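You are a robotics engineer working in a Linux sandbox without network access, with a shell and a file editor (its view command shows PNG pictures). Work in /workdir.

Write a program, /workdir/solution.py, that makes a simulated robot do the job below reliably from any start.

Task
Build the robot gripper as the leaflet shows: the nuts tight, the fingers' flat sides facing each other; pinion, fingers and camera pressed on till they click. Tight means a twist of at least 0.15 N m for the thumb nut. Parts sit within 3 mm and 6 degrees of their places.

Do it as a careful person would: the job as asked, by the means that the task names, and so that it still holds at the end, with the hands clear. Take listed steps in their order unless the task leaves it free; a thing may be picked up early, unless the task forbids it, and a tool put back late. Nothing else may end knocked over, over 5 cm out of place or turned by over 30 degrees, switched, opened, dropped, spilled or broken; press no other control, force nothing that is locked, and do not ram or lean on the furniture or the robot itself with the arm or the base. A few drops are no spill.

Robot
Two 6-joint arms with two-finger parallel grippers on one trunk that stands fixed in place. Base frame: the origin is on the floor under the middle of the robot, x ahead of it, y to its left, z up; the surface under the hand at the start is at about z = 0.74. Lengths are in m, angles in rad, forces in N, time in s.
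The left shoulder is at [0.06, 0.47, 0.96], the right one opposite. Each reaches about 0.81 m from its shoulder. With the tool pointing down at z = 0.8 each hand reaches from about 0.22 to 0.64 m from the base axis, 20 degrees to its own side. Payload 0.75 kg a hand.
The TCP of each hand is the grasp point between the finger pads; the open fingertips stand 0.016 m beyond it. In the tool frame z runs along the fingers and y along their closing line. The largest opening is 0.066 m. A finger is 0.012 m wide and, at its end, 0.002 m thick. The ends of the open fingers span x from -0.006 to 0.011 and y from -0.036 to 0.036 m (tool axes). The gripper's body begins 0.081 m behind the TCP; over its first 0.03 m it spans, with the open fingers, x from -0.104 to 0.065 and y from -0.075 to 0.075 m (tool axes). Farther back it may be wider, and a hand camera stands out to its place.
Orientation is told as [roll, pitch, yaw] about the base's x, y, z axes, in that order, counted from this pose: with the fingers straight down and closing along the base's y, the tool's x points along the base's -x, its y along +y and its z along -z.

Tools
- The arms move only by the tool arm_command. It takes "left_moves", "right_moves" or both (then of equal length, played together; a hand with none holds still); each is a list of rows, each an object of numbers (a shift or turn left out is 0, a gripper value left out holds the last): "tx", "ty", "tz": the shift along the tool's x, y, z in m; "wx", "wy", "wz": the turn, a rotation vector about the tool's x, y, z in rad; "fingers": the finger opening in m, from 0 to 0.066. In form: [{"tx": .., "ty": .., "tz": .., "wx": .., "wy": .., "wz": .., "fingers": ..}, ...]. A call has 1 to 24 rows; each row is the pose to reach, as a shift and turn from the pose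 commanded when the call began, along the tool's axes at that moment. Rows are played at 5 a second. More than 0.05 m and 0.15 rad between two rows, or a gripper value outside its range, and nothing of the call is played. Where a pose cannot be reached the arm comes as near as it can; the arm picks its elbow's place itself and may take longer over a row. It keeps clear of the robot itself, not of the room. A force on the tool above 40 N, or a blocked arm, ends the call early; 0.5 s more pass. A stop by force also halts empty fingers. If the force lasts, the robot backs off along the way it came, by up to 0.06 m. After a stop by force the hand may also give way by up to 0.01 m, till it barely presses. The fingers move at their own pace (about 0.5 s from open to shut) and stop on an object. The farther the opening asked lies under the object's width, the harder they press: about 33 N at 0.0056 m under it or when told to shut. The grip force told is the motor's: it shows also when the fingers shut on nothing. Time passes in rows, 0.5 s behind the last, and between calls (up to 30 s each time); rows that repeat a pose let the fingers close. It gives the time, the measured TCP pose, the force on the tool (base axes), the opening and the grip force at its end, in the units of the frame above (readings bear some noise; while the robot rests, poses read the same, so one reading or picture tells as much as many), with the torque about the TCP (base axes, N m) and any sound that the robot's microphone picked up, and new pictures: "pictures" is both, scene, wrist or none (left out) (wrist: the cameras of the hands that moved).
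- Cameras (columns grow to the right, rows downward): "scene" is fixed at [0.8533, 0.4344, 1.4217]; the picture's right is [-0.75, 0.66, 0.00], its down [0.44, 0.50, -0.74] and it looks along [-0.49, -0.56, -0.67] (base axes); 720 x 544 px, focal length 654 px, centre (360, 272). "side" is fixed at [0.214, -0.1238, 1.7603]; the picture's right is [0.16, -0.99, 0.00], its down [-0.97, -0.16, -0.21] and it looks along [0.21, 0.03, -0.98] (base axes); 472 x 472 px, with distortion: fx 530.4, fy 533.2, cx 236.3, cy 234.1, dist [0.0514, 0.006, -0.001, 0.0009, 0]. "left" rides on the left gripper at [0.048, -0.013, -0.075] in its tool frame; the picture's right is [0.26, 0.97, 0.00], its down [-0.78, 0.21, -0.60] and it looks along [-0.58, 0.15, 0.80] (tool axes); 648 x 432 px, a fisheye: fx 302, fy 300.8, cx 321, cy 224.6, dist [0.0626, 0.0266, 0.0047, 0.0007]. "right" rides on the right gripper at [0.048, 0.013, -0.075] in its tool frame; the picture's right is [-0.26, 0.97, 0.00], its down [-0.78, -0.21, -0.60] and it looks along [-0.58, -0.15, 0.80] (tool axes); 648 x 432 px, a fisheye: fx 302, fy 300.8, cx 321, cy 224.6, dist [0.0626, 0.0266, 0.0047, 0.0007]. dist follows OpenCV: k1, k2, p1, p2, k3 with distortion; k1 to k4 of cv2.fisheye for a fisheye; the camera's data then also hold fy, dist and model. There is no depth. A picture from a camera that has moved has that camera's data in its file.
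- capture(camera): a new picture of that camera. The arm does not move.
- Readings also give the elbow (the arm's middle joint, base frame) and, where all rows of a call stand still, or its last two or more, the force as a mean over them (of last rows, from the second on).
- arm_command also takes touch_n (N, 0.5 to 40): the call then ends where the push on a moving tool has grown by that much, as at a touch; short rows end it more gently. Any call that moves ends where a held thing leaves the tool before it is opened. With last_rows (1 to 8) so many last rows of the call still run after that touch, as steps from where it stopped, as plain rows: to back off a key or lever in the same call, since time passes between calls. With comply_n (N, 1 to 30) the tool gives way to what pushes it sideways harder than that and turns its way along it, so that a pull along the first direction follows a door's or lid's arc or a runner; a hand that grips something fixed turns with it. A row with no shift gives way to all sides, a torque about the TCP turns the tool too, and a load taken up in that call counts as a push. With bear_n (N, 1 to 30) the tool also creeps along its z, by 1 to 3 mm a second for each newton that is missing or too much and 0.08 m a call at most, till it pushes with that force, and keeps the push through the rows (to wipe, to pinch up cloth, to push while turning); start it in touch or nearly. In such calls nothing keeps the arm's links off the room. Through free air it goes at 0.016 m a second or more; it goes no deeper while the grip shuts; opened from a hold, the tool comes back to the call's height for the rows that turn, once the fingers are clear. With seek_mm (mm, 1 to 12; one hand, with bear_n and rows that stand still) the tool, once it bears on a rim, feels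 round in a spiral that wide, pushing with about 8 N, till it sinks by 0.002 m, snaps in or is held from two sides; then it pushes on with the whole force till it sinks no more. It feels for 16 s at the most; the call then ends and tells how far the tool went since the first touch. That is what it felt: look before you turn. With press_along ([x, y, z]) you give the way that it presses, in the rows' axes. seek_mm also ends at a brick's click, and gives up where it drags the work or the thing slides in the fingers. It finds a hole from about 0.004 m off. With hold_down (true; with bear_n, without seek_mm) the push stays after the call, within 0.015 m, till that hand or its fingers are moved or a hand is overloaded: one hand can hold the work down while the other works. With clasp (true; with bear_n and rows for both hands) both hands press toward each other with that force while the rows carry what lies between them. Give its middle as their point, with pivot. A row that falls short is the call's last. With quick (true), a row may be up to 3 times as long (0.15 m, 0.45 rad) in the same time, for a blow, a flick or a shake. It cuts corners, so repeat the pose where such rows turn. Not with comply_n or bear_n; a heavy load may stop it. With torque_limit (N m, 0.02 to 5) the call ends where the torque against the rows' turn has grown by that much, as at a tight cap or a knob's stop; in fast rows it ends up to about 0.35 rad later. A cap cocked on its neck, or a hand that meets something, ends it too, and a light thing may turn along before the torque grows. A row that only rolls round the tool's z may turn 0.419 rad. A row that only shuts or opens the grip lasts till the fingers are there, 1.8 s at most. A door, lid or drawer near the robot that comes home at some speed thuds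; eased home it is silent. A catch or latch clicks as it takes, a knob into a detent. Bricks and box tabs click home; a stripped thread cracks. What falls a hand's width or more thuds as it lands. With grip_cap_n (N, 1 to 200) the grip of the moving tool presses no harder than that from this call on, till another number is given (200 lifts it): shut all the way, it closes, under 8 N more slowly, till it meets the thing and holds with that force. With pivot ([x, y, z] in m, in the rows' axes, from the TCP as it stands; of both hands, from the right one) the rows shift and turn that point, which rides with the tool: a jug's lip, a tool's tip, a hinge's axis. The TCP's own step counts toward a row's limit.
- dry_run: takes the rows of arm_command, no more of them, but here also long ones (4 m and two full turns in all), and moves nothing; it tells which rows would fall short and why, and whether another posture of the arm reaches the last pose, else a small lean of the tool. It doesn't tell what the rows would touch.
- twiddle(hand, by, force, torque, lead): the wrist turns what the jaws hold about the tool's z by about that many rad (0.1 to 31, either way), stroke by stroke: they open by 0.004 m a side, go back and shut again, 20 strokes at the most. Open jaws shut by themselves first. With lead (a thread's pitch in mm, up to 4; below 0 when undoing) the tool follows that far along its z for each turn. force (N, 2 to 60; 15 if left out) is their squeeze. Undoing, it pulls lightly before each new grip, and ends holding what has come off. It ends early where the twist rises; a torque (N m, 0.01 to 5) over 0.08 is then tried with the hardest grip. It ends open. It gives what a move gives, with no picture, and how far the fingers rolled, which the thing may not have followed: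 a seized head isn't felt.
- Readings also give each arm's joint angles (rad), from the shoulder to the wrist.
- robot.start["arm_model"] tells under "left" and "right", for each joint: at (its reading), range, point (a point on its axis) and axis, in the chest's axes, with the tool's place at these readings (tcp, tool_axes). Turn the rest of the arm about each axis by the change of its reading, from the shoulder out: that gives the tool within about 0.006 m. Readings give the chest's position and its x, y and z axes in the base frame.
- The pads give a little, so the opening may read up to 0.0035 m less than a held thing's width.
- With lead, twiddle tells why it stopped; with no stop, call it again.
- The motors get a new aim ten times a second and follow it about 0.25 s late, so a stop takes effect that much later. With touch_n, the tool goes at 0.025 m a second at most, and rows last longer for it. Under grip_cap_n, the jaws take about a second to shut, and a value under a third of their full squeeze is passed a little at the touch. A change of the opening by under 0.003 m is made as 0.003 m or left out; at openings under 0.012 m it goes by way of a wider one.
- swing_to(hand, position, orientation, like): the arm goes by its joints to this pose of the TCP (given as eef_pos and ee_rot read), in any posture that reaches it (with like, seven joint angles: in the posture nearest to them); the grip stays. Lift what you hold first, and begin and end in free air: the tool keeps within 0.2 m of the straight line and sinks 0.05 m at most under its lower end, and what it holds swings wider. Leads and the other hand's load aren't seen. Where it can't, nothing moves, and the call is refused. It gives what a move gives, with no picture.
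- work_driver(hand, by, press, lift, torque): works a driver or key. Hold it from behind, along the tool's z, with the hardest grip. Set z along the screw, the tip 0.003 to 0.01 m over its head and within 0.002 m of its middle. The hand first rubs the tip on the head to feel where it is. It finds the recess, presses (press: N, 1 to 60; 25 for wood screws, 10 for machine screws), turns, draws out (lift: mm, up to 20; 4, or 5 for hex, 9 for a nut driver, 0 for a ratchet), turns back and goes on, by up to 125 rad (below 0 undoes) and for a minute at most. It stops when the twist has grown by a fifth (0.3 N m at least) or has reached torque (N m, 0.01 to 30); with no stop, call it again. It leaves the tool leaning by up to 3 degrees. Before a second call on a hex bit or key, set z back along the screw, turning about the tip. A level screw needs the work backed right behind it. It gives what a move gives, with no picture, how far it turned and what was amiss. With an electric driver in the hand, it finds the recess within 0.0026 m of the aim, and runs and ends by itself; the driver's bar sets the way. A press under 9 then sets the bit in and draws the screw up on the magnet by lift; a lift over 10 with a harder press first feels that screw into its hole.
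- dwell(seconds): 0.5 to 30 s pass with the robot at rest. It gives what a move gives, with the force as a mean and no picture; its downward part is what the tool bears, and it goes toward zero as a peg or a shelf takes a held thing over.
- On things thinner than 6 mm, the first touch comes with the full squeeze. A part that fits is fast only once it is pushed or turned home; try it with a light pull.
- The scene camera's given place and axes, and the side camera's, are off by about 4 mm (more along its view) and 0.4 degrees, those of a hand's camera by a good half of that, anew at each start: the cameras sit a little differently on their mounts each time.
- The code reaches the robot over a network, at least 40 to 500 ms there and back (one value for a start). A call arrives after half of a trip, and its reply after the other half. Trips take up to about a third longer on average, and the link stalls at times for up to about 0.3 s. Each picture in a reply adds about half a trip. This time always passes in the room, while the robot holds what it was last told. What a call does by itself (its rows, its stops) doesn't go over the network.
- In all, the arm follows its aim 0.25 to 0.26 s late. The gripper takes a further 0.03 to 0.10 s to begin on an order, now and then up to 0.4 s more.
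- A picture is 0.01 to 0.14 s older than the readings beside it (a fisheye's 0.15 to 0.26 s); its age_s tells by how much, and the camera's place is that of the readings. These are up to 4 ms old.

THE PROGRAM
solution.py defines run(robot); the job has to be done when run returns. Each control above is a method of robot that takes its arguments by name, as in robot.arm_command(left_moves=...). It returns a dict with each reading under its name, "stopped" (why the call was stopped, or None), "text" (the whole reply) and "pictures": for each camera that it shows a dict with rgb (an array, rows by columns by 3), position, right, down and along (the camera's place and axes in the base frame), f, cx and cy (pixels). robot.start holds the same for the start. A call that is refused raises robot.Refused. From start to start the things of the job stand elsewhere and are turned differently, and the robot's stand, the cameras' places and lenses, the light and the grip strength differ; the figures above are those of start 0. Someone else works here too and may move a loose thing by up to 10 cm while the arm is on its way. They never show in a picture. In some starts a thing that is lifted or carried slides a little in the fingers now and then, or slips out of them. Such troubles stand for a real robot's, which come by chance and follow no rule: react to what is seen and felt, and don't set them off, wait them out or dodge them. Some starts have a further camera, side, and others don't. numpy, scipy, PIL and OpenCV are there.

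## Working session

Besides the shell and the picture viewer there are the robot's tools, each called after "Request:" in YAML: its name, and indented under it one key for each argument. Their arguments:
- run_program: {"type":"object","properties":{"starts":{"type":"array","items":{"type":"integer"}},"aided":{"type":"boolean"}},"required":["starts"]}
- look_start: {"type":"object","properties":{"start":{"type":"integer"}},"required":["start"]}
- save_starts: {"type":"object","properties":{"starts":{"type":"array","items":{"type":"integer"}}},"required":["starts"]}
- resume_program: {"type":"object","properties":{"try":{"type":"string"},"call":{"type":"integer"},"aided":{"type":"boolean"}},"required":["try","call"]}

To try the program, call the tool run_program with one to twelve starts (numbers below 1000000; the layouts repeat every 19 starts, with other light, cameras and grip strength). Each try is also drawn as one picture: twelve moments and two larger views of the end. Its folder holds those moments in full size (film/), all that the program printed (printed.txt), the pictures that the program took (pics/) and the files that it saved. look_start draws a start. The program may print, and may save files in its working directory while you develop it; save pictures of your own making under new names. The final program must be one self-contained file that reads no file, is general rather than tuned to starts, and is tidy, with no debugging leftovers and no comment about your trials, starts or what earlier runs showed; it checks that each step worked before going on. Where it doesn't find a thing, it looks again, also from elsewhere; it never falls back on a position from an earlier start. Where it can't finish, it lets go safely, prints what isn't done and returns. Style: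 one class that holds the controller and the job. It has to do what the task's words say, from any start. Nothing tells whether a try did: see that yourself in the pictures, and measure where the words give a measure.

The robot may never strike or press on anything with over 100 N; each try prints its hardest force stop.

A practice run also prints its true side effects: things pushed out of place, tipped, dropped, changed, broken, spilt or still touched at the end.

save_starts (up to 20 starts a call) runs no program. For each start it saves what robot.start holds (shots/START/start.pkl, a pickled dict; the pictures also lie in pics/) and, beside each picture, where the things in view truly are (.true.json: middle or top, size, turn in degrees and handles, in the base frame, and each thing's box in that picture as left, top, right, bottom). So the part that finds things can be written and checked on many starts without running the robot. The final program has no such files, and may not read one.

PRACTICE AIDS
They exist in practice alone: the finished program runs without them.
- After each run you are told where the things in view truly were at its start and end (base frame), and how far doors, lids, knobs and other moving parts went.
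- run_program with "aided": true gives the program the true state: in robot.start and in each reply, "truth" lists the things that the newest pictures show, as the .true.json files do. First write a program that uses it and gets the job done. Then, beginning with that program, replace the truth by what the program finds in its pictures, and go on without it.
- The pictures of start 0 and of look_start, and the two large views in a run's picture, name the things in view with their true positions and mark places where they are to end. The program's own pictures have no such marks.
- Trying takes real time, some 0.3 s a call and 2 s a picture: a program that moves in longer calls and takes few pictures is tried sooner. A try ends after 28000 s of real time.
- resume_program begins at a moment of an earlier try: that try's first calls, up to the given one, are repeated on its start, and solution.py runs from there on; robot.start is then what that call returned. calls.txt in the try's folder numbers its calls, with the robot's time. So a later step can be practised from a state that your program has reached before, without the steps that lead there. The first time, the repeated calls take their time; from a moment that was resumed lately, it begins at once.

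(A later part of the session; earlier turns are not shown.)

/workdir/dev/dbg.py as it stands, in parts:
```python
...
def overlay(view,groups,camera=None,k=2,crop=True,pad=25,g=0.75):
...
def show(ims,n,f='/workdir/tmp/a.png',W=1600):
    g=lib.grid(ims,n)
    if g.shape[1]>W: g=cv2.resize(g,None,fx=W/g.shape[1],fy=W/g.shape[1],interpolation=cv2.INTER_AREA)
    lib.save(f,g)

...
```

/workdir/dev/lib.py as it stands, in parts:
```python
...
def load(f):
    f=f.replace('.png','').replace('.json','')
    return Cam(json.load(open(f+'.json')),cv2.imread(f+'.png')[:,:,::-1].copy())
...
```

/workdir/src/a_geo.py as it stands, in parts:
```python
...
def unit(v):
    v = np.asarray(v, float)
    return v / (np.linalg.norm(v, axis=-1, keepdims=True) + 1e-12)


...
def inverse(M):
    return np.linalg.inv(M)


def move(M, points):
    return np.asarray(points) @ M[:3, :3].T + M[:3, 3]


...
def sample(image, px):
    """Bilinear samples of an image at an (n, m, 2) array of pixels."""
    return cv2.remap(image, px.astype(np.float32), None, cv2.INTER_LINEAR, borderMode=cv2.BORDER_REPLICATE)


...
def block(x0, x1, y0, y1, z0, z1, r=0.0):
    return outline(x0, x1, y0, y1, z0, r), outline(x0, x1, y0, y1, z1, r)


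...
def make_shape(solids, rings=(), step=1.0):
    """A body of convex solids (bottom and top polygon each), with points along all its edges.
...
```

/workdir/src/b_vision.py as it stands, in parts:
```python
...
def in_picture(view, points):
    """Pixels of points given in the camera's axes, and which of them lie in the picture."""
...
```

```bash
cd /workdir; cat src/h_hand.py src/i_fit.py; cat dev/exp.py dev/dbg.py dev/sheet.py; cat solution.py
```

```text
from g_plan import *


class Handler(Planner):

    # ------------------------------------------------------------ taking and putting down

    def grasp(self, part, plan):
        """Check the part from just above, close on it, lift it and see how it sits in the fingers."""
        arm, kind, things = self.use(plan.arm), part.kind, self.obstacles(part)
        gap = next((gap for gap in (0.012, 0.008) if self.fits(kind, part.pose, plan.grip, plan.width, things, gap)), 0.004)
        opening = min(WIDEST, plan.width + 2 * gap)
        view = self.look_from(arm, part.pose @ plan.grip @ shift((0, 0, -0.035)), fingers=opening)
        seen = self.refit(view, kind, part.pose, (0.003, 0.003, 0.001, 0.03, 0.03, 0.001 if kind.round else 0.08), things)
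        self.note('hover', view, seen, part)
        if seen.score < 0.5:
            raise Trouble(f'the {kind.name} is not where it was seen')
        part.pose = seen.pose
        tool = part.pose @ plan.grip
        stopped = self.follow(arm, self.straight(arm, arm.tool, tool @ shift((0, 0, -0.006)), 0.012)
                              + self.straight(arm, tool @ shift((0, 0, -0.006)), tool, 0.0025))
        self.note('down', arm, tool)
        if stopped:
            self.glide(arm, arm.tool @ shift((0, 0, -0.03)))
            raise Trouble(f'the hand met something beside the {kind.name}')
        self.work_fingers(arm, 0)
        self.note('shut', arm, tool, plan)
        if not -0.0055 < arm.opening - plan.width < 0.003:
            self.work_fingers(arm, opening)
            self.glide(arm, arm.tool @ shift((0, 0, -0.03)))
            raise Trouble(f'the fingers did not close on the {kind.name} as they should')
        hold = inverse(arm.tool) @ part.pose
        point = move(hold @ plan.grip, PADS)
        hold = nudged(hold, np.r_[0, -point[1], 0, turn_vector(turn_onto((hold @ plan.grip)[:3, 1], Y))], point)
        arm.load = Rec(kind=kind, part=part, hold=hold, width=plan.width, index=plan.index, opening=arm.opening, support=0.65)
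        self.parts = [other for other in self.parts if other is not part]
        self.glide(arm, self.raised(arm, arm.tool, 0.035), pictures='wrist')
        self.check_hold(arm, self.hand_view(arm))

    def check_hold(self, arm, view):
        """Measure how the part sits in the fingers; it may have slid or turned between them."""
        load, shape = arm.load, arm.load.kind.shape
        others = [(other, inverse(view.tool) @ M) for other, M in self.obstacles()]
        bodies, sights, spread = [(shape, np.eye(4))], [(view, arm.mount)], (0.002, 0.0003, 0.001, 0.01, 0.03, 0.01)
        found = fit(bodies, load.hold, sights, spread, (4, 3, 2, 1.5, 1, 1), None, others)
        if found.support < 0.8 * load.support:
            for x, z, a in itertools.product((0, -0.003, 0.003), (0, 0.003), (0, -0.12, 0.12, -0.3, 0.3)):
                guess = nudged(load.hold, np.array([x, 0, z, 0, a, 0]), PADS)
                other = fit(bodies, guess, sights, np.multiply(spread, 2), (7, 5, 3, 2, 1.5, 1, 1), None, others)
                if other.support > found.support + 0.03:
                    found = other
        seen = contrast(view, arm.mount, shape, found.pose, load.kind.colour)
        self.note('hold', view, arm, found, seen)
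        load.hold, load.support = found.pose, found.support

    def put_down(self, arm, place):
        """Set the held part on the mat and leave it."""
        load, shape = arm.load, arm.load.kind.shape
        place = laid(shape, place[:3, :3], move(place, shape.middle)[:2], self.base[2, 3] - 0.5 * MM)
        tool = place @ inverse(load.hold)
        self.travel(arm, shift((0, 0, 0.012)) @ tool)
        self.glide(arm, tool, 0.003)
        self.let_go(arm, 0.004)

    def let_go(self, arm, gap):
        load = arm.load
        load.part.pose = arm.tool @ load.hold
        self.work_fingers(arm, min(WIDEST, load.width + 2 * gap))
        arm.load = None
        self.parts.append(load.part)
        self.glide(arm, arm.tool @ shift((0, 0, -0.03)))

    def assembly(self):
        """The base and the parts on it, each with its pose in the base's axes."""
        return [(self.base_shape, np.eye(4))] + [(part.kind.shape, part.place) for part in self.parts if part.placed]

    def sight_assembly(self, view, guess):
        arm = view.arm
        others = [(arm.load.kind.shape, view.tool @ arm.load.hold)] if arm.load else []
        found = fit(self.assembly(), guess, [(view, view.camera)], np.repeat([0.002, 0.01], 3), (5, 4, 3, 2, 1.5, 1, 1), None, others)
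        self.note('assembly', view, found, guess)
        return found

    def fetch(self, step):
        """Bring a part into a hand that can fit it; gives that arm and the part's goal in the base's axes."""
        kind = self.kit[step.name]
        part = next(part for part in self.parts if part.kind is kind and not part.placed)
        while True:
            self.inspect(part)
            plan = self.plan(part, shift(UP * kind.drop) @ self.base @ step.place @ kind.alike, step.depth + 0.01, [])
            self.note('log', 'plan', plan.arm.name, plan.final, [round(np.degrees(np.arccos(min(1, -(M @ plan.grip)[2, 2])))) for M in (part.pose, plan.place)])
            self.grasp(part, plan)
            if plan.final:
                return plan.arm, inverse(self.base) @ shift(-UP * kind.drop) @ plan.place
            self.put_down(plan.arm, plan.place)

    def observe(self, arm, job):
        """From the last picture: the part's pose relative to its goal, in the base's axes."""
        view = self.hand_view(arm)
        self.check_hold(arm, view)
        job.base = self.sight_assembly(view, job.base).pose
        return self.misplacement(arm, job)

    def misplacement(self, arm, job):
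        at = inverse(job.base) @ arm.tool @ arm.load.hold
        spin = turn_vector(at[:3, :3] @ job.goal[:3, :3].T)
        return np.r_[at[:3, 3] - job.goal[:3, 3], spin]

    def tool_for(self, arm, job, offset):
        return job.base @ shift(offset) @ job.goal @ inverse(arm.load.hold)
from h_hand import *


class Fitter(Handler):

    # ------------------------------------------------------------ fitting a part

    def joints_for(self, arm, job, height):
        M = nudged(shift((0, 0, height)) @ job.goal, job.bias, job.goal[:3, 3] + UP * height)
        return backward(arm.shoulder, job.base @ M @ inverse(arm.load.hold))

    def push(self, arm, force, point, torque=(0, 0, 0)):
        """The lead of the joints that makes the hand press with a force at a point."""
        return jacobian(arm.shoulder, arm.q, point).T @ np.r_[force, torque] / STIFFNESS

    def land(self, arm, job, high, low):
        """Hop to one height over the goal and come down to another, each joint always from the same side."""
        top, end = self.joints_for(arm, job, high), self.joints_for(arm, job, low)
        side = np.array([1, 0, 0, 1, 0, 1])
        friction = FRICTION * np.where(side, 1, np.sign(end - top))
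        n = int((high - low) / 0.002) + 1
        rise = backward(arm.shoulder, shift((0, 0, max(0, high - self.misplacement(arm, job)[2]))) @ arm.tool)
        aims = [rise + SAG - friction * (1 - side)] * 2 + [top + SAG - friction * (1 - side) - 2 * FRICTION * side]
        for k in range(1, n + 1):
            aims.append(top + (end - top) * k / n + SAG + friction - 3 * FRICTION * side * max(0, 1 - k / 3))
        return self.send(arm, aims + aims[-1:], pictures='wrist')

    def engage(self, arm, step, job):
        self.travel(arm, self.tool_for(arm, job, (0, 0, step.depth + 0.012)), rest=1, pictures='wrist')
        self.observe(arm, job)
        for attempt in range(getattr(job, 'tries', 16)):
            low = step.depth + 0.003 if attempt == 0 else max(0, step.depth - 0.004)
            self.land(arm, job, step.depth + 0.01 if attempt == 0 else step.depth + 0.007, low)
            off = self.observe(arm, job)
            self.note('try', step, attempt, off, job, arm)
            if attempt and off[2] < step.depth - 0.002:
                return
            job.bias -= (off - np.r_[UP * low, 0, 0, 0]) * (1, 1, attempt == 0, 1, 1, 1) * max(0.35, 0.8 / (1 + attempt / 2))
        raise Trouble(f'the {step.name} does not go on')

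    def press_home(self, arm, step, job, force):
        height = self.misplacement(arm, job)[2]
        top, end = self.joints_for(arm, job, height), self.joints_for(arm, job, arm.load.kind.drop)
        lag, lead = self.lag(arm), SAG + FRICTION * np.sign(end - top) * (0, 1, 1, 0, 0, 0)
        n = int(max(height, 0) / 0.002) + 2
        aims = [top + (end - top) * k / n + lead for k in range(1, n + 1)]
        point = (arm.tool @ arm.load.hold)[:3, 3]
        press = self.push(arm, -UP * force, point)
        aims += [aims[-1] + press * k / 5 for k in (1, 2, 3, 4, 5, 5)]
        self.send(arm, aims, pictures='wrist')
        off = self.observe(arm, job)
        self.note('home', step, off, arm)
        self.send(arm, [aims[n - 1] + press * 0.1] * 2)
        return off

    def sight_part(self, view, part, base):
        """How far a fitted part is from its place, by a picture."""
        others = [(shape, base @ N) for shape, N in self.assembly() if N is not part.place]
        found = fit([(part.kind.shape, np.eye(4))], base @ part.place, [(view, view.camera)], np.repeat([0.002, 0.03], 3),
                    (5, 4, 3, 2, 1.5, 1, 1), None, others)
        self.note('placed', view, part, found, base)
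        return found

    def fit_part(self, step):
        arm, goal = self.fetch(step)
        job, part = Rec(base=self.base, goal=goal, bias=np.zeros(6)), arm.load.part
        self.note('fetched', step, arm, job)
        self.finish_part(step, arm, job)

    def finish_part(self, step, arm, job):
        part = arm.load.part
        self.engage(arm, step, job)
        self.press_home(arm, step, job, 25 if step.name in ('pinion', 'finger', 'camera', 'pad') else 0 if step.name == 'keeper' else 6)
        self.let_go(arm, 0.002 if step.name in ('keeper', 'rack', 'pinion') else 0.004)
        part.placed, part.place, part.pose = True, job.goal, self.base @ job.goal
        self.glide(arm, shift((0, 0, 0.02)) @ arm.tool, fingers=WIDEST, rest=1, pictures='wrist')
        view = self.hand_view(arm)
        self.sight_part(view, part, self.sight_assembly(view, job.base).pose)
import sys; sys.path.insert(0,'/workdir/dev')
from dbg import *
import dbg
Top=[v for v in vars(dbg._top).values() if isinstance(v,type) and issubclass(v,Core)]; Top=max(Top,key=lambda c:len(c.__mro__))
class Proxy:
    def __init__(s,r,n=0): s.r,s.n,s.start,s.Refused=r,n,r.start,r.Refused
    def __getattr__(s,k):
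        f=getattr(s.r,k)
        def g(*a,**kw):
            s.n+=1; r=f(*a,**kw)
            if 'text' in r:
                t=[l for l in r['text'].split('\n') if l and not l.startswith(('left_','right_','chest','time_s','right joints allow','left joints allow'))]
                open('calls.log','a').write('%d %.1f %s %s\n'%(s.n,r.get('time_s',0),k,t or ''))
            return r
        return g
class Dev(Top):
    pic=0; quiet=()
    def hand_view(s,arm,picture=None):
        v=Top.hand_view(s,arm,picture); v.rgb=np.asarray(s.reply['pictures'][arm.name]['rgb']); return v
    def shot(s,tag,view,groups,camera=None,**k):
        s.pic+=1
        try: lib.save('%03d_%s.png'%(s.pic,tag),overlay(view,groups,camera,**k))
        except Exception as e: print('no shot',e)
    mute=False
    def say(s,*a):
        t=' '.join(str(x) for x in ('[%d %.0f]'%(s.robot.n,s.reply['time_s']),*a)); open('log.txt','a').write(t+'\n')
        if not s.mute: print(t)
        s.mute=False
    def heard(s):
        t=[l for l in s.sounds.split('\n') if l and not l.startswith(('left_','right_','chest','time','right joints allow','left joints allow'))]; s.sounds=''; return sorted(set(x[:90] for x in t)) or ''
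    def note(s,tag,*a):
        if tag=='assembly': s.last_asm=a[1].support
        s.mute=tag in s.quiet
        if tag=='inspect': v,p,r=a; s.say(tag,p.kind.name,'%.2f rival %.2f tilt %.0f'%(p.score,r,np.degrees(np.arccos(min(1,p.pose[2,2])))),(move(inverse(s.base)@p.pose,p.kind.shape.middle)*1e3).round()); s.shot(tag,v,[[(p.kind.shape,p.pose)]])
        elif tag=='hover': v,f,p=a; s.say(tag,'%.2f'%f.score,pr(inverse(p.pose)@f.pose).round(1)); s.shot(tag,v,[[(f.kind.shape,f.pose)]])
        elif tag=='down': s.say(tag,pr(inverse(a[1])@a[0].tool).round(1))
        elif tag=='shut': s.say(tag,a[0].name,pr(inverse(a[1])@a[0].tool).round(1),'open %.1f of %.1f'%(a[0].opening*1e3,a[2].width*1e3),s.reply[a[0].name+'_grip_force'])
        elif tag=='hold': v,arm,f,c=a; s.say(tag,'sup %.2f n %d in %.2f seen %.2f'%(f.support,f.count,c.inside,c.seen),pr(f.pose@inverse(arm.load.hold)).round(1)); s.shot(tag,v,[[(arm.load.kind.shape,f.pose)]],arm.mount)
        elif tag=='assembly':
            v,f,g=a; s.say(tag,'sup %.2f n %d'%(f.support,f.count),pr(inverse(g)@f.pose).round(1)); L=v.arm.load
            s.shot(tag,v,[[(sh,f.pose@N) for sh,N in s.assembly()]]+([[(L.kind.shape,v.tool@L.hold)]] if L else []))
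        elif tag=='try': st,i,e,job,arm=a; s.say(tag,i,(e[:2]*1e3).round(1),'z %.1f'%((e[2]-st.depth)*1e3),(e[3:]*57.3).round(1),'Fz',arm.force[2],'lag',(s.lag(arm)*1e3).round().astype(int),'sup %.2f %.2f'%(arm.load.support,s.last_asm),s.heard())
        elif tag=='home': st,e,arm=a; s.say(tag,(e[:3]*1e3).round(1),(e[3:]*57.3).round(1),'F',arm.force,s.heard())
        elif tag=='placed':
            v,p,f,b=a; s.say(tag,p.kind.name,'sup %.2f n %d'%(f.support,f.count),pr(inverse(b@p.place)@f.pose).round(1)); s.shot(tag,v,[[(sh,b@N) for sh,N in s.assembly()]])
        elif tag=='fetched': s.job=a[2]; s.cur=s.arms.index(a[1]); s.save('held%d'%s.step_no)
        elif tag=='log': s.say(*a)
    def save(s,name):
        r,rep=s.robot,s.reply; s.robot=None; s.reply={k:v for k,v in rep.items() if k!='pictures'}
        pickle.dump((r.n,s.__dict__),open('ck_%s.pkl'%name,'wb')); s.robot,s.reply=r,rep; print('ck',name,r.n)
def restore(robot,path,cls=Dev):
    n,d=pickle.load(open(path,'rb')); c=cls.__new__(cls); c.__dict__.update(d); c.robot=Proxy(robot,n)
    kit=make_kit()
    for p in c.parts+[a.load for a in c.arms if a.load]+[a.load.part for a in c.arms if a.load]: p.kind=kit[p.kind.name]
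    c.kit=kit
    if 'time_s' in robot.start: c.take_readings(robot.start)
    return c
def load_ck(path):
    n,d=pickle.load(open(path,'rb')); c=Dev.__new__(Dev); c.__dict__.update(d); return c
def hand_pic(c,arm,f):
    raw=cv2.imread(f)[...,::-1].copy()
    return Rec(rgb=raw,image=cv2.GaussianBlur(raw.astype('f4'),(0,0),0.7),lens=arm.lens,camera=arm.mount,gain=arm.gain,covers=[(JAW,inverse(arm.mount)@N,0.7*MM) for N in jaw_poses(arm.opening)])

def go(c,first,last=99):
    import traceback
    for i,st in enumerate(steps_of_leaflet()):
        if first<=i<=last:
            c.step_no=i
            try: c.fit_part(st)
            except Exception as e: print('FAILED',st.name,traceback.format_exc()[-400:] if not isinstance(e,Trouble) else e); return
            c.save('done%d'%i)
import sys,os,pickle,time,copy
sys.path.insert(0,'/workdir/src'); sys.path.insert(0,'/workdir/dev')
import glob,importlib
_top=importlib.import_module(sorted(os.path.basename(f)[:-3] for f in glob.glob('/workdir/src/?_*.py'))[-1]); globals().update({k:v for k,v in vars(_top).items() if not k.startswith('__')})
import lib
np.set_printoptions(precision=2,suppress=True,linewidth=200)
def pr(M): return twist_of(M)*[1000,1000,1000,57.3,57.3,57.3]
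def overlay(view,groups,camera=None,k=2,crop=True,pad=25,g=0.75):
    camera=view.camera if camera is None else camera
    rgb=view.rgb if hasattr(view,'rgb') else view.image.astype('u1'); P=[]
    for n,bodies in enumerate(groups):
        p=[project(view.lens,move(inverse(camera),x[2])) for x in seen_pieces(bodies,np.eye(4),view,camera,(),None)]
        P.append(np.vstack(p) if p else np.zeros((0,2)))
    a,b=np.zeros(2,int),np.array(rgb.shape[1::-1])
    if crop and len(P[0]): a=np.maximum(P[0].min(0).astype(int)-pad,0); b=P[0].max(0).astype(int)+pad
    im=lib.up(rgb[a[1]:b[1],a[0]:b[0]],k,g)
    for p,c in zip(P,[(0,255,0),(255,0,255),(0,255,255)]*9):
        for q in (p-a+0.5)*k-0.5: cv2.circle(im,tuple(int(round(t*16)) for t in q),9,c,-1,cv2.LINE_AA,4)
    return np.ascontiguousarray(im[::-1,::-1])
def show(ims,n,f='/workdir/tmp/a.png',W=1600):
    g=lib.grid(ims,n)
    if g.shape[1]>W: g=cv2.resize(g,None,fx=W/g.shape[1],fy=W/g.shape[1],interpolation=cv2.INTER_AREA)
    lib.save(f,g)

NAMES={'servo':'servo','rack track':'track','rack':'rack','keeper strip':'keeper','fingertip pad':'pad','pinion':'pinion','finger':'finger','thumb nut':'nut','wrist camera':'camera'}
class FakeRobot:
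    def __init__(s,n): s.start=pickle.load(open(f'/workdir/shots/{n%19}/start.pkl','rb'))
def truth_of(n):
    out={}
    for f in glob.glob(f'/workdir/shots/{n%19}/pics/*.true.json'):
        for t in __import__('json').load(open(f))['things']:
            if t['name'] in NAMES: out[(t['name'],tuple(t['centre']))]=t
    return list(out.values())
def compare(parts,truth):
    for t in truth:
        c=[p for p in parts if p.kind.name==NAMES[t['name']]]
        d=[(move(p.pose,p.kind.shape.middle)-t['centre'])*1e3 for p in c]
        if not c or min(np.linalg.norm(x) for x in d)>15: print('   MISSING',t['name'],t['centre'],t['tilt']); continue
        i=np.argmin([np.linalg.norm(x) for x in d]); p=c[i]; tilt=np.degrees(np.arccos(p.pose[2,2]))
        bad=abs(tilt-t['tilt'])>8 and not(p.kind.name=='keeper' and tilt>170)
        if bad or p.score<0.7 or np.linalg.norm(d[i])>9: print('  ',p.kind.name,'score %.2f sup %.2f'%(p.score,p.support),d[i].round(),'tilt %.0f true %.0f'%(tilt,t['tilt']))

def pack(v):
    return dict(png=cv2.imencode('.png',v.raw)[1],lens=v.lens,camera=v.camera,gain=v.gain,arm=v.arm.name,mount=v.arm.mount,tool=v.tool,opening=v.opening,read=v.read)
def unpack(d):
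    raw=cv2.imdecode(d['png'],1)
    return Rec(rgb=raw,image=cv2.GaussianBlur(raw.astype('f4'),(0,0),0.7),lens=d['lens'],camera=d['camera'],gain=d['gain'],tool=d['tool'],opening=d['opening'],mount=d['mount'],name=d['arm'],
               covers=[(JAW,inverse(d['mount'])@N,0.7*MM) for N in jaw_poses(d['opening'])])
import sys; sys.path.insert(0,'/workdir/dev')
from dbg import *
d=sys.argv[1]; d=d if '/' in d else sorted(glob.glob('/workdir/runs/'+d+'*'))[-1]
fs=sorted(glob.glob(d+'/[0-9][0-9][0-9]_*.png')); sel=sys.argv[2].split(','); S=int(sys.argv[3]) if len(sys.argv)>3 else 400
def want(f):
    b=os.path.basename(f); n=int(b[:3])
    for s in sel:
        if s[0].isdigit():
            a=s.split('-')
            if int(a[0])<=n<=int(a[-1]): return True
        elif s in b: return True
ims=[]
for f in [f for f in fs if want(f)][-24:]:
    im=cv2.imread(f)[...,::-1]; k=S/max(im.shape[:2]); im=cv2.resize(im,None,fx=k,fy=k,interpolation=cv2.INTER_AREA); cv2.putText(im,os.path.basename(f)[:-4],(2,12),0,0.45,(255,0,0)); ims.append(im)
show(ims,min(len(ims),1600//S))
import sys; sys.path.insert(0,'/workdir/dev')
from exp import *
def run(robot):
    c=Dev(Proxy(robot)); rng=np.random.default_rng(int(abs(robot.start['left_eef_pos'][0])*1e4)); out=[]
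    for arm in c.arms: c.park(arm)
    for arm in c.arms:
        M=arm.aim
        c.take_readings(c.robot.swing_to(hand=arm.name,position=[float(v) for v in M[:3,3]],orientation=[float(v) for v in Rotation.from_matrix(M[:3,:3]@DOWN.T).as_euler('xyz')],like=c.reply[arm.name+'_joint angles']))
        n=0
        while n<20:
            p=rng.uniform((0.28,-0.1,0.88),(0.55,0.4,0.92))*(1,arm.side,1); w=rng.normal(size=3)*(0.4,0.4,0)
            M=pose(turn(w)@rot_z(rng.uniform(-1.5,1.5))@DOWN,p); q=backward(arm.shoulder,M)
            if np.linalg.norm(w)>0.85 or not strain(arm,q)<0.3: continue
            n+=1; s=rng.choice([-1,1],6)
            for s in (s,-s):
                c.follow(arm,c.sweep(arm,arm.q,q-s*0.03)+[q-s*0.03*k/3 for k in (2,1,0)],rest=1); out.append((arm.side,q,s,c.lag(arm),arm.force))
        c.park(arm)
    pickle.dump(out,open('lag.pkl','wb')); print(c.heard())
```

View /workdir/start0/pics/000_scene.png

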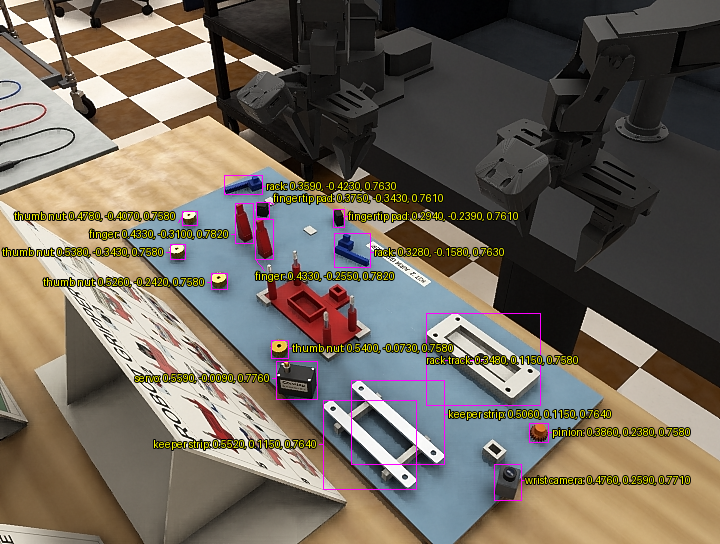

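```bash
cd /workdir; ls runs | tr '\n' ' '; ls runs/027_start0 | head -50; for r in 027 029; do echo "== $r"; cat runs/${r}_start0/solution.py 2>/dev/null | head -90; done
```

```text
002_start1 003_start0 004_start0 005_start0 006_start0 006_start1 006_start2 007_start0 008_start11 008_start12 008_start8 009_start0 009_start10 009_start4 009_start7 010_start0 010_start1 010_start2 011_start0 012_start0 013_start0 013_start10 013_start12 013_start7 014_start1 014_start11 014_start12 014_start14 014_start16 014_start17 014_start2 014_start3 014_start4 014_start5 014_start7 014_start8 015_start0 016_start0 017_start0 018_start0 019_start0 020_start0 021_start0 022_start0 023_start0 024_start0 025_start0 026_start0 027_start0 028_start0 029_start0 030_start0 031_start0 031_start5 032_start3 032_start6 143_assembly.png
144_nut.png
145_assembly.png
146_nut.png
147_assembly.png
148_nut.png
149_assembly.png
150_nut.png
151_assembly.png
152_nut.png
153_assembly.png
154_nut.png
155_assembly.png
156_nut.png
157_assembly.png
158_nut.png
calls.log
calls.txt
ck_tight8.pkl
film
film.png
log.txt
pics
printed.txt
solution.py
== 027
import sys; sys.path.insert(0,'/workdir/dev')
from exp import *
def run(robot):
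    c=restore(robot,'/workdir/runs/026_start0/ck_turned8.pkl'); c.quiet=('hold','assembly','hover','down','inspect')
    st=steps_of_leaflet()[8]; job=c.job; arm=c.arms[c.cur]; kind=arm.load.kind
    c.work_fingers(arm,0.031); arm.load=None
    def measure(h):
        v=c.look_again(arm); b=c.sight_assembly(v,c.base).pose
        f=fit([(kind.shape,np.eye(4))],b@shift((0,0,h))@st.place,[(v,v.camera)],(0.0003,0.0003,0.003,0.01,0.01,0.001),(5,4,3,2,1.5,1,1))
        c.shot('nut',v,[[(kind.shape,f.pose)]]); r=pr(inverse(b@st.place)@f.pose); print('nut',r.round(1),'%.2f'%f.support,'tool',pr(inverse(b@st.place)@arm.tool)[:3].round(1)); return r[2]*MM
    h=measure(0.006)
    for k in range(7):
        A=np.radians(np.arange(0,360,5.0))
        T=np.array([c.base@st.place@pose(rot_z(-a)@DOWN,(0,0,h+0.010+0.010)) for a in A])
        q=backward(arm.shoulder,T); i=np.argmin(np.abs(q[:,5]+2.6))
        T[i][:3,3]-=T[i][:3,0]*0.001
        c.follow(arm,c.sweep(arm,arm.q,backward(arm.shoulder,T[i])),rest=1)
        c.work_fingers(arm,0,grip_cap_n=200); t=c.reply['time_s']
        path=[]
        for j in range(1,37):
            path.append(backward(arm.shoulder,shift((0,0,-0.003))@nudged(T[i],np.r_[0,0,0,0,0,-0.14*j],(c.base@st.place)[:3,3])))
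        r=c.follow(arm,path,rest=1,torque_limit=0.2); print(k,r,'q5 %.2f'%arm.q[5],(c.lag(arm)*1e3).round(),c.reply['right_wrist_torque'],arm.force,'%.1f'%(arm.opening*1e3),c.heard())
        c.work_fingers(arm,0.031)
        h=measure(h)
        if r: break
    c.save('tight8')
== 029
import sys; sys.path.insert(0,'/workdir/dev')
from exp import *
class D(Dev):
    def inspect(s,part):
        r=Dev.inspect(s,part)
        if part.kind.name=='pad' and part.pose[2,2]<-0.9: part.pose=part.pose@pose(rot_x(np.pi),(0,0,0.0219))
        return r
def run(robot):
    c=restore(robot,'/workdir/runs/027_start0/ck_tight8.pkl',D); c.quiet=('hold','assembly','hover','down','inspect')
    st=steps_of_leaflet()[8]; arm=c.arms[c.cur]
    c.parts.append(Rec(kind=c.kit['nut'],placed=True,place=st.place,pose=c.base@st.place))
    c.glide(arm,shift((0,0,0.04))@arm.tool)
    go(c,11,15)
```

```bash
cd /workdir; grep -E "try|home|placed|plan" runs/029_start0/log.txt | cut -c1-170 | head -60; cat dev/t_pad.py dev/t_plan.py
```

```text
[234 667] plan right True [0, 0]
[241 686] try 0 [-0.9 -0.8] z 3.0 [-0.  -0.3  1.4] Fz 2.2 lag [ 0 17 -9  9  6 26] sup 0.71 0.67 
[242 689] try 1 [-1.   0.2] z -1.3 [0.1 0.3 0.1] Fz 7.2 lag [ 2 21 -7  2  0 26] sup 0.73 0.66 
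[243 692] try 2 [1.1 0.2] z -1.0 [-0.2  0.3 -0.2] Fz 9.0 lag [ 3 15  3  4 -4 23] sup 0.73 0.69 
[244 695] try 3 [ 0.3 -0.2] z -1.7 [-0.1 -0.4  0.1] Fz 6.5 lag [ 1 16  1  6 -4 21] sup 0.72 0.68 
[245 698] try 4 [-0.1  0. ] z -2.9 [ 0.3  0.3 -0.1] Fz 2.9 lag [ 1 15 -4  4  3 26] sup 0.73 0.67 
[246 701] home [-0.1 -1.9 -0.4] [-0.8  0.3  0.1] F [ 0.5  0.6 31.6] ['heard: snap']
[250 707] placed finger sup 0.74 n 273 [ 0.1  1.3  1.5  0.1  0.3 -1.1]
[251 710] plan right True [8, 8]
[258 731] try 0 [-4.2 -1.4] z -0.3 [0.1 0.  1.4] Fz 0.4 lag [  0  16 -18   0   6  27] sup 0.68 0.63 
[259 734] try 1 [0.9 0.7] z -0.8 [-0.1 -0.4  0.2] Fz 2.9 lag [ 0 17 -9  2  3 25] sup 0.64 0.62 
[260 737] try 2 [ 1.6 -0.6] z -0.7 [-0.2  0.   0.4] Fz 2.9 lag [ 2 15 -5  5 -2 30] sup 0.68 0.64 
[261 740] try 3 [0.7 0.2] z -2.5 [ 0.2  0.  -0.3] Fz 3.5 lag [ 1 16 -8  2  4 22] sup 0.66 0.62 
[262 743] home [-0.6 -2.9 -0.8] [ 0.6 -0.8 -0. ] F [ 2.5  1.6 27.9] ['heard: snap']
[266 750] placed finger sup 0.45 n 250 [ 0.4 -0.1  1.2 -0.  -0.6 -2.3]
[270 764] plan right True [0, 0]
[276 784] try 0 [-0.3 -2.3] z 3.2 [ 0.8 -0.4  1.6] Fz 2.3 lag [ 4 12  0  5 -1 27] sup 0.63 0.53 
[277 786] try 1 [-0.1  1.1] z -2.8 [0.2 0.5 0.1] Fz 4.3 lag [ 2 15  1  2  0 26] sup 0.60 0.56 
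[278 791] home [-0.8 -0.5  0.3] [ 0.7  0.3 -0.1] F [ 5.2  4.5 32. ] 
[282 797] placed pad sup 0.74 n 122 [-0.4  0.4  1.4  0.4  0.6 -0.3]
[286 811] plan right True [8, 8]
[293 832] try 0 [-2.5 -1.1] z 2.6 [-0.  -0.2  1.5] Fz 2.5 lag [  0  21 -17   5   8  30] sup 0.58 0.65 
[294 835] try 1 [0.5 1.5] z -0.2 [ 0.2 -0.5  0. ] Fz 12.1 lag [ 1 19 -3  2  3 26] sup 0.60 0.64 
[295 838] try 2 [ 0.3 -0.5] z -0.8 [-0.7  0.5  0.5] Fz 4.5 lag [ 1 16  0  5 -5 26] sup 0.63 0.63 
[296 841] try 3 [ 0.1 -0.2] z -1.0 [ 0.4 -0.1 -0.3] Fz 5.7 lag [ 2 20 -7  1  2 25] sup 0.65 0.63 
[297 844] try 4 [0.9 1. ] z 0.0 [ 0.  -0.1 -0. ] Fz 12.0 lag [ 2 19 -2 -1  2 26] sup 0.61 0.63 
[298 847] try 5 [0.  0.8] z -0.3 [ 0.1  0.1 -0.1] Fz 10.3 lag [ 1 13  7  0 -7 25] sup 0.73 0.61 
[299 850] try 6 [0.8 0.1] z -1.9 [ 0.  -0.1  0.1] Fz 5.0 lag [ 2 14 -1  1 -2 25] sup 0.63 0.59 
[300 853] try 7 [-1.3 -1. ] z -4.6 [-0.1  0.7  0.1] Fz 2.9 lag [ 0 14 -2  2 -2 24] sup 0.72 0.63 
[301 856] home [-1.  -2.1  1.8] [-0.2  0.8 -0.5] F [ 1.4  0.8 28.6] 
[305 862] placed pad sup 0.68 n 122 [-0.5 -2.   2.2 -0.5  0.5  0.1]
[309 877] plan left False [0, 0]
[318 899] plan right True [0, 0]
[325 920] try 0 [-2.3 -3.2] z 1.8 [0.1 0.4 1.2] Fz 2.3 lag [  3  18 -15   3   7  28] sup 0.52 0.58 
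[326 924] try 1 [-1.  -0.3] z -2.1 [-0.1 -0.4  0.6] Fz 4.0 lag [  2  22 -17   4   5  27] sup 0.52 0.59 
[327 927] home [ 1.  -0.6 -1.4] [-0.1 -0.9  0.9] F [ 2.3  3.9 25.1] ['heard: snap']
[331 933] placed camera sup 0.72 n 286 [ 0.6 -0.  -0.5  0.3 -1.   0. ]
import sys; sys.path.insert(0,'/workdir/dev')
from exp import *
out=[]
for n in (2,8,17,1,3,4,5,7,11,12,14,16):
    base,views,closes,truth=pickle.load(open(f'runs/014_start{n}/data.pkl','rb'))
    c=Dev(FakeRobot(n)); c.base=base; c.note=lambda *a:None; kind=c.kit['pad']
    for t,v,rt in closes:
        if t['name']!='fingertip pad': continue
        v=unpack(v); b=[b for b in c.blots(v,'black') if np.linalg.norm(b.point[:2]-t['centre'][:2])<0.03]
        if not b: continue
        f=c.identify(v,kind,max(b,key=lambda b:b.area).point,0.012,kind.rests,c.obstacles())[0]
        if f.score>0.7: out.append((n,t,v,f.pose))
pickle.dump(out,open('tmp/pads.pkl','wb')); print(len(out))
import sys; sys.path.insert(0,'/workdir/dev')
from dbg import *
from multiprocessing import Pool
import io,contextlib
cv2.setNumThreads(1)
class T(Planner):
    def note(s,tag,*a):
        if tag=='plan': s.cost=a
def job(r):
    o=io.StringIO()
    with contextlib.redirect_stdout(o):
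        n=int(r.split('start')[1]); c=T(FakeRobot(n)); c.base,S,C,Tr=pickle.load(open(r+'/data.pkl','rb'))
        f='/workdir/tmp/stock%d.pkl'%n
        if not os.path.exists(f):
            c.take_stock([unpack(d) for d in S]); pickle.dump([(p.kind.name,p.pose) for p in c.parts],open(f,'wb'))
        c.parts=[Rec(kind=c.kit[k],pose=M,placed=False) for k,M in pickle.load(open(f,'rb'))]
        print('start',n,end=': '); t=time.process_time()
        for st in steps_of_leaflet():
            part=next((p for p in c.parts if p.kind.name==st.name and not p.placed),None)
            if part is None: continue
            print(st.name,end='[')
            for i in range(5):
                try: P=c.plan(part,c.base@st.place@part.kind.alike,st.depth+0.01,[])
                except Trouble as e: print('FAIL',end=''); part.pose=c.base@st.place; break
                tl=lambda M:np.degrees(np.arccos(-(M@P.grip)[2,2]))
                print('%s%d>%d'%(P.arm.name[0],tl(part.pose),tl(P.place)),end=' ' if not P.final else ' c%.1f'%c.cost[0]); part.pose=P.place
                if P.final: break
            part.placed=True; print(']',end=' ')
        print('%.0fs'%(time.process_time()-t))
    return o.getvalue()
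if __name__=='__main__':
    rs=[r for r in sorted(glob.glob('/workdir/runs/014_*')) if len(sys.argv)<2 or r.split('start')[1] in sys.argv]
    print(''.join(Pool(2).map(job,rs)))
```

```bash
cd /workdir; cat dev/t_sag.py; ls runs/031_start0 runs/032_start3; python dev/t_sag.py 2>&1 | tail -20; sed -n 1,30p runs/027_start0/printed.txt | cut -c1-250; tail -5 runs/027_start0/calls.log | cut -c1-400
```

```text
import sys; sys.path.insert(0,'/workdir/dev')
from dbg import *
D=[x for n in (3,6) for x in pickle.load(open(f'runs/032_start{n}/lag.pkl','rb'))]
side=np.array([d[0] for d in D]); q=np.array([d[1] for d in D]); s=np.array([d[2] for d in D]); L=np.array([d[3] for d in D])*1e3
def levers(q):
    M=forward(np.zeros(3),q); out=[]
    for p in (move(M,(0,0,-HAND)),move(M,(0,0,-HAND+0.1)),move(M,(0.1,0,-HAND))):
        out.append(jacobian(np.zeros(3),q,p)[2])
    out[1]=out[1]-out[0]; out[2]=out[2]-out[0]
    return np.array(out)
V=np.array([levers(x) for x in q])
for j in range(6):
    A=np.c_[V[:,:,j],s[:,j],s[:,j]*np.abs(V[:,0,j]+V[:,1,j]),np.ones(len(q))]
    for cols in ([0,1,2,3,4,5],[0,1,3]):
        x=np.linalg.lstsq(A[:,cols],L[:,j],rcond=1e-6)[0]; r=L[:,j]-A[:,cols]@x
        print(j,x.round(1),'res %.1f'%r.std(),'by arm/start',[round(r[k*40:k*40+40].mean(),1) for k in range(4)],'fr',[round((r*s[:,j])[k*40:k*40+40].mean(),1) for k in range(4)])
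runs/031_start0:
calls.log
calls.txt
film
film.png
pics
printed.txt
solution.py

runs/032_start3:
calls.log
calls.txt
film
film.png
lag.pkl
pics
printed.txt
solution.py
0 [-0.   0.  -0.   2.4  0.   0. ] res 1.8 by arm/start [np.float64(0.3), np.float64(-0.1), np.float64(0.1), np.float64(-0.4)] fr [np.float64(0.5), np.float64(-0.4), np.float64(-0.3), np.float64(0.2)]
0 [0.  0.  2.4] res 1.8 by arm/start [np.float64(0.3), np.float64(-0.1), np.float64(0.1), np.float64(-0.4)] fr [np.float64(0.5), np.float64(-0.4), np.float64(-0.3), np.float64(0.2)]
1 [41.  23.1  7.1  1.  28.1  0.5] res 2.4 by arm/start [np.float64(0.5), np.float64(-0.4), np.float64(0.1), np.float64(-0.2)] fr [np.float64(0.1), np.float64(-0.1), np.float64(-0.3), np.float64(0.4)]
1 [39.1 20.8 13.3] res 3.2 by arm/start [np.float64(0.5), np.float64(-0.2), np.float64(-0.0), np.float64(-0.1)] fr [np.float64(0.3), np.float64(-0.5), np.float64(0.5), np.float64(-0.3)]
2 [ 54.6   4.  -13.9   8.6  -5.6   6.8] res 3.9 by arm/start [np.float64(-0.2), np.float64(0.1), np.float64(-0.1), np.float64(0.2)] fr [np.float64(-1.6), np.float64(0.7), np.float64(0.8), np.float64(0.1)]
2 [32.4 -2.7  7. ] res 4.0 by arm/start [np.float64(-0.3), np.float64(-0.1), np.float64(0.0), np.float64(0.4)] fr [np.float64(-1.6), np.float64(0.7), np.float64(0.8), np.float64(0.2)]
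3 [-0.  80.1 -2.9  2.2 35.8 -0. ] res 2.8 by arm/start [np.float64(0.1), np.float64(-0.6), np.float64(0.1), np.float64(0.3)] fr [np.float64(-0.3), np.float64(0.5), np.float64(-0.4), np.float64(0.2)]
3 [-0.  81.   3.1] res 2.9 by arm/start [np.float64(-0.0), np.float64(-0.6), np.float64(0.0), np.float64(0.4)] fr [np.float64(-0.4), np.float64(0.3), np.float64(-0.2), np.float64(0.3)]
4 [ -0.   58.7   4.    3.7 -17.7   0.4] res 3.3 by arm/start [np.float64(1.0), np.float64(-0.0), np.float64(-0.1), np.float64(-0.9)] fr [np.float64(-0.4), np.float64(0.5), np.float64(-0.5), np.float64(0.4)]
4 [ 0.  64.9  3.3] res 3.3 by arm/start [np.float64(1.7), np.float64(0.6), np.float64(0.4), np.float64(-0.4)] fr [np.float64(-0.3), np.float64(0.5), np.float64(-0.5), np.float64(0.4)]
5 [  0.   -0.  -24.2   2.7   0.    0. ] res 3.9 by arm/start [np.float64(0.2), np.float64(-0.4), np.float64(0.7), np.float64(-0.5)] fr [np.float64(0.4), np.float64(0.1), np.float64(0.2), np.float64(-0.7)]
5 [0.  0.  2.7] res 4.0 by arm/start [np.float64(0.1), np.float64(-0.5), np.float64(0.4), np.float64(-0.5)] fr [np.float64(0.4), np.float64(0.1), np.float64(0.2), np.float64(-0.7)]
nut [ 0.7  0.8  3.4 -0.4  0.2  0. ] 0.41 tool [ 6.6 -5.1 24.6]
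0 None q5 2.43 [  0. -15.   6.   0.  -3.   2.] [0.22, -0.29, -0.05] [ 2.   1.6 -4.1] 19.2 
nut [ 0.5  0.6  2.6 -0.4  0.4 -0. ] 0.45 tool [ 0.6  0.  21.5]
1 None q5 2.43 [  0. -15.  15.  -1. -11.   5.] [0.0, 0.09, 0.01] [9.1 5.4 0.5] 20.5 
nut [ 0.5  0.6  2.5 -0.4  0.3  0. ] 0.58 tool [ 1.2  1.2 23.7]
2 None q5 2.42 [  0. -18.  12.  -0.  -6.   7.] [0.06, -0.1, 0.0] [ 7.7  5.7 -3.7] 20.5 
nut [ 0.3  0.5  1.8 -0.4  0.2  0. ] 0.59 tool [ 0.3  0.3 21. ]
3 None q5 2.43 [  4. -14.   7.  -1.  -8.   7.] [0.0, 0.17, 0.04] [3.7 2.7 1.3] 19.5 
nut [ 0.1  0.9  1.5 -0.6  0.1  0. ] 0.53 tool [ 1.2 -1.  21.4]
4 None q5 2.43 [  2. -13.   7.  -2.  -7.   6.] [-0.05, 0.18, 0.02] [1.8 1.3 1.1] 20.8 
nut [ 0.1  0.8  0.3 -0.6 -0.1  0. ] 0.53 tool [ 0.9  0.1 22.4]
5 None q5 2.42 [  3. -17.   5.  -1.  -6.   9.] [-0.17, 0.27, 0.04] [7.6 4.7 1.4] 19.5 
nut [ 0.1  0.5  1.  -0.3 -0.1 -0. ] 0.67 tool [ 0.1 -2.2 17.9]
6 stopped in row 8 (right hand): the torque grew by the amount asked; the commanded pose is now the measured one q5 1.59 [0. 0. 0. 0. 0. 0.] [-0.12, 0.25, -0.18] [5.9 4.8 4.2] 19.5 ['stopped in row 8 (right hand): the torque grew by the amount asked;
nut [-0.1  0.7  0.3 -0.1 -0.1  0. ] 0.65 tool [ 2.1 -1.3 21.2]
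ck tight8 232
228 652.8 arm_command 
229 658.2 arm_command 
230 660.7 arm_command ['stopped in row 8 (right hand): the torque grew by the amount asked; the commanded pose is now the measured one']
231 662.1 arm_command 
232 663.0 arm_command 
```

```bash
cd /workdir; cp -r src tmp/src_v1; cat > dev/t_pad2.py <<'E'
import sys; sys.path.insert(0,'/workdir/dev')
from dbg import *
D=pickle.load(open('tmp/pads.pkl','rb'))
def shade(view,M,points):
    px,_=in_picture(view,move(inverse(view.camera)@M,np.array(points)*MM))
    return np.log(sample(view.image,px).mean(-1)+4)
ims=[]
for n,t,v,M in D:
    eye=move(inverse(M),v.camera[:3,3])-(0,0,0.011); e=unit(eye)
    lying=abs(M[2,2])<0.5
    f=[]
    for z,s in ((0.1,-1),(21.8,1)):
        if e[2]*s>0.2:
            inner=shade(v,M,[[(x,y,z) for x in np.linspace(-4,4,7)] for y in (-1.2,0,1.2)]).mean()
            rim=shade(v,M,[[(x,y,z) for x in np.linspace(-7,7,9)] for y in (-4.2,4.2)]).mean()
            f.append('end%+d face %.2f in %.2f rim %.2f d %.2f'%(s,e[2]*s,inner,rim,inner-rim))
    g=[]; pr_=[]
    for ax,half,other in ((0,8.8,4),(1,5.8,7)):
        s=np.sign(e[ax])
        if abs(e[ax])>0.3:
            zs=np.arange(0.9,21.1,0.5)
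            P=[[((s*half,u,z) if ax==0 else (u,s*half,z)) for u in np.linspace(-other,other,9)] for z in zs]
            p=shade(v,M,P).mean(1); d=p[2:-2]-np.minimum(p[:-4],p[4:]); 
            g.append('ax%d %.2f groove top %.2f bottom %.2f'%(ax,abs(e[ax]),d[-7:].min(),d[:7].min()))
    if lying or len(ims)<14 and n in(1,3):
        print(len(ims),n,'lying' if lying else 'up %.0f'%M[2,2],t.get('turn'),np.degrees(np.arctan2(M[1,2],M[0,2])).round(),f,g)
        im=overlay(v,[[(make_shape([block(-8.8,8.8,-5.8,5.8,0.1,21.8)],step=6),M)],[(make_shape([block(-.5,.5,-.5,.5,25,26)]),M)]],k=4,g=0.45); cv2.putText(im,str(len(ims)),(3,20),0,0.7,(255,0,0)); ims.append(cv2.resize(im,(260,260)))
show(ims,6)
E
python dev/t_pad2.py
```

```text
0 2 lying None 176.0 ['end+1 face 0.29 in 2.26 rim 2.87 d -0.62'] ['ax0 0.84 groove top -0.01 bottom -0.05', 'ax1 0.46 groove top 0.03 bottom -0.02']
1 8 lying None -167.0 ['end+1 face 0.56 in 2.68 rim 2.87 d -0.19'] ['ax0 0.80 groove top -0.01 bottom -0.05']
2 8 lying None 14.0 [] ['ax0 0.86 groove top -0.06 bottom 0.01', 'ax1 0.49 groove top -0.05 bottom -0.04']
3 17 lying None 5.0 ['end-1 face 0.25 in 3.13 rim 3.34 d -0.21'] ['ax1 0.95 groove top -0.05 bottom -0.00']
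4 17 lying None 6.0 ['end-1 face 0.81 in 2.32 rim 3.16 d -0.83'] ['ax1 0.59 groove top -0.03 bottom -0.00']
5 1 up 1 None -79.0 ['end+1 face 0.92 in 3.63 rim 3.64 d -0.01'] []
6 1 up 1 None 17.0 ['end+1 face 0.92 in 3.72 rim 3.72 d -0.00'] ['ax1 0.32 groove top -0.01 bottom 0.01']
7 1 up 1 None -66.0 ['end+1 face 0.92 in 3.66 rim 3.65 d 0.01'] ['ax1 0.36 groove top 0.01 bottom -0.03']
8 1 up 1 None -142.0 ['end+1 face 0.92 in 3.78 rim 3.77 d 0.02'] ['ax0 0.39 groove top 0.00 bottom -0.01']
9 3 up 1 None 84.0 ['end+1 face 0.92 in 3.58 rim 3.58 d -0.01'] ['ax1 0.33 groove top 0.02 bottom 0.03']
10 3 up 1 None 174.0 ['end+1 face 0.91 in 3.69 rim 3.69 d -0.00'] ['ax0 0.39 groove top -0.01 bottom 0.01']
11 3 up 1 None 73.0 ['end+1 face 0.94 in 3.43 rim 3.40 d 0.03'] ['ax0 0.34 groove top -0.00 bottom 0.06']
12 3 up 1 None 59.0 ['end+1 face 0.92 in 3.40 rim 3.41 d -0.01'] ['ax0 0.31 groove top 0.00 bottom 0.09']
```

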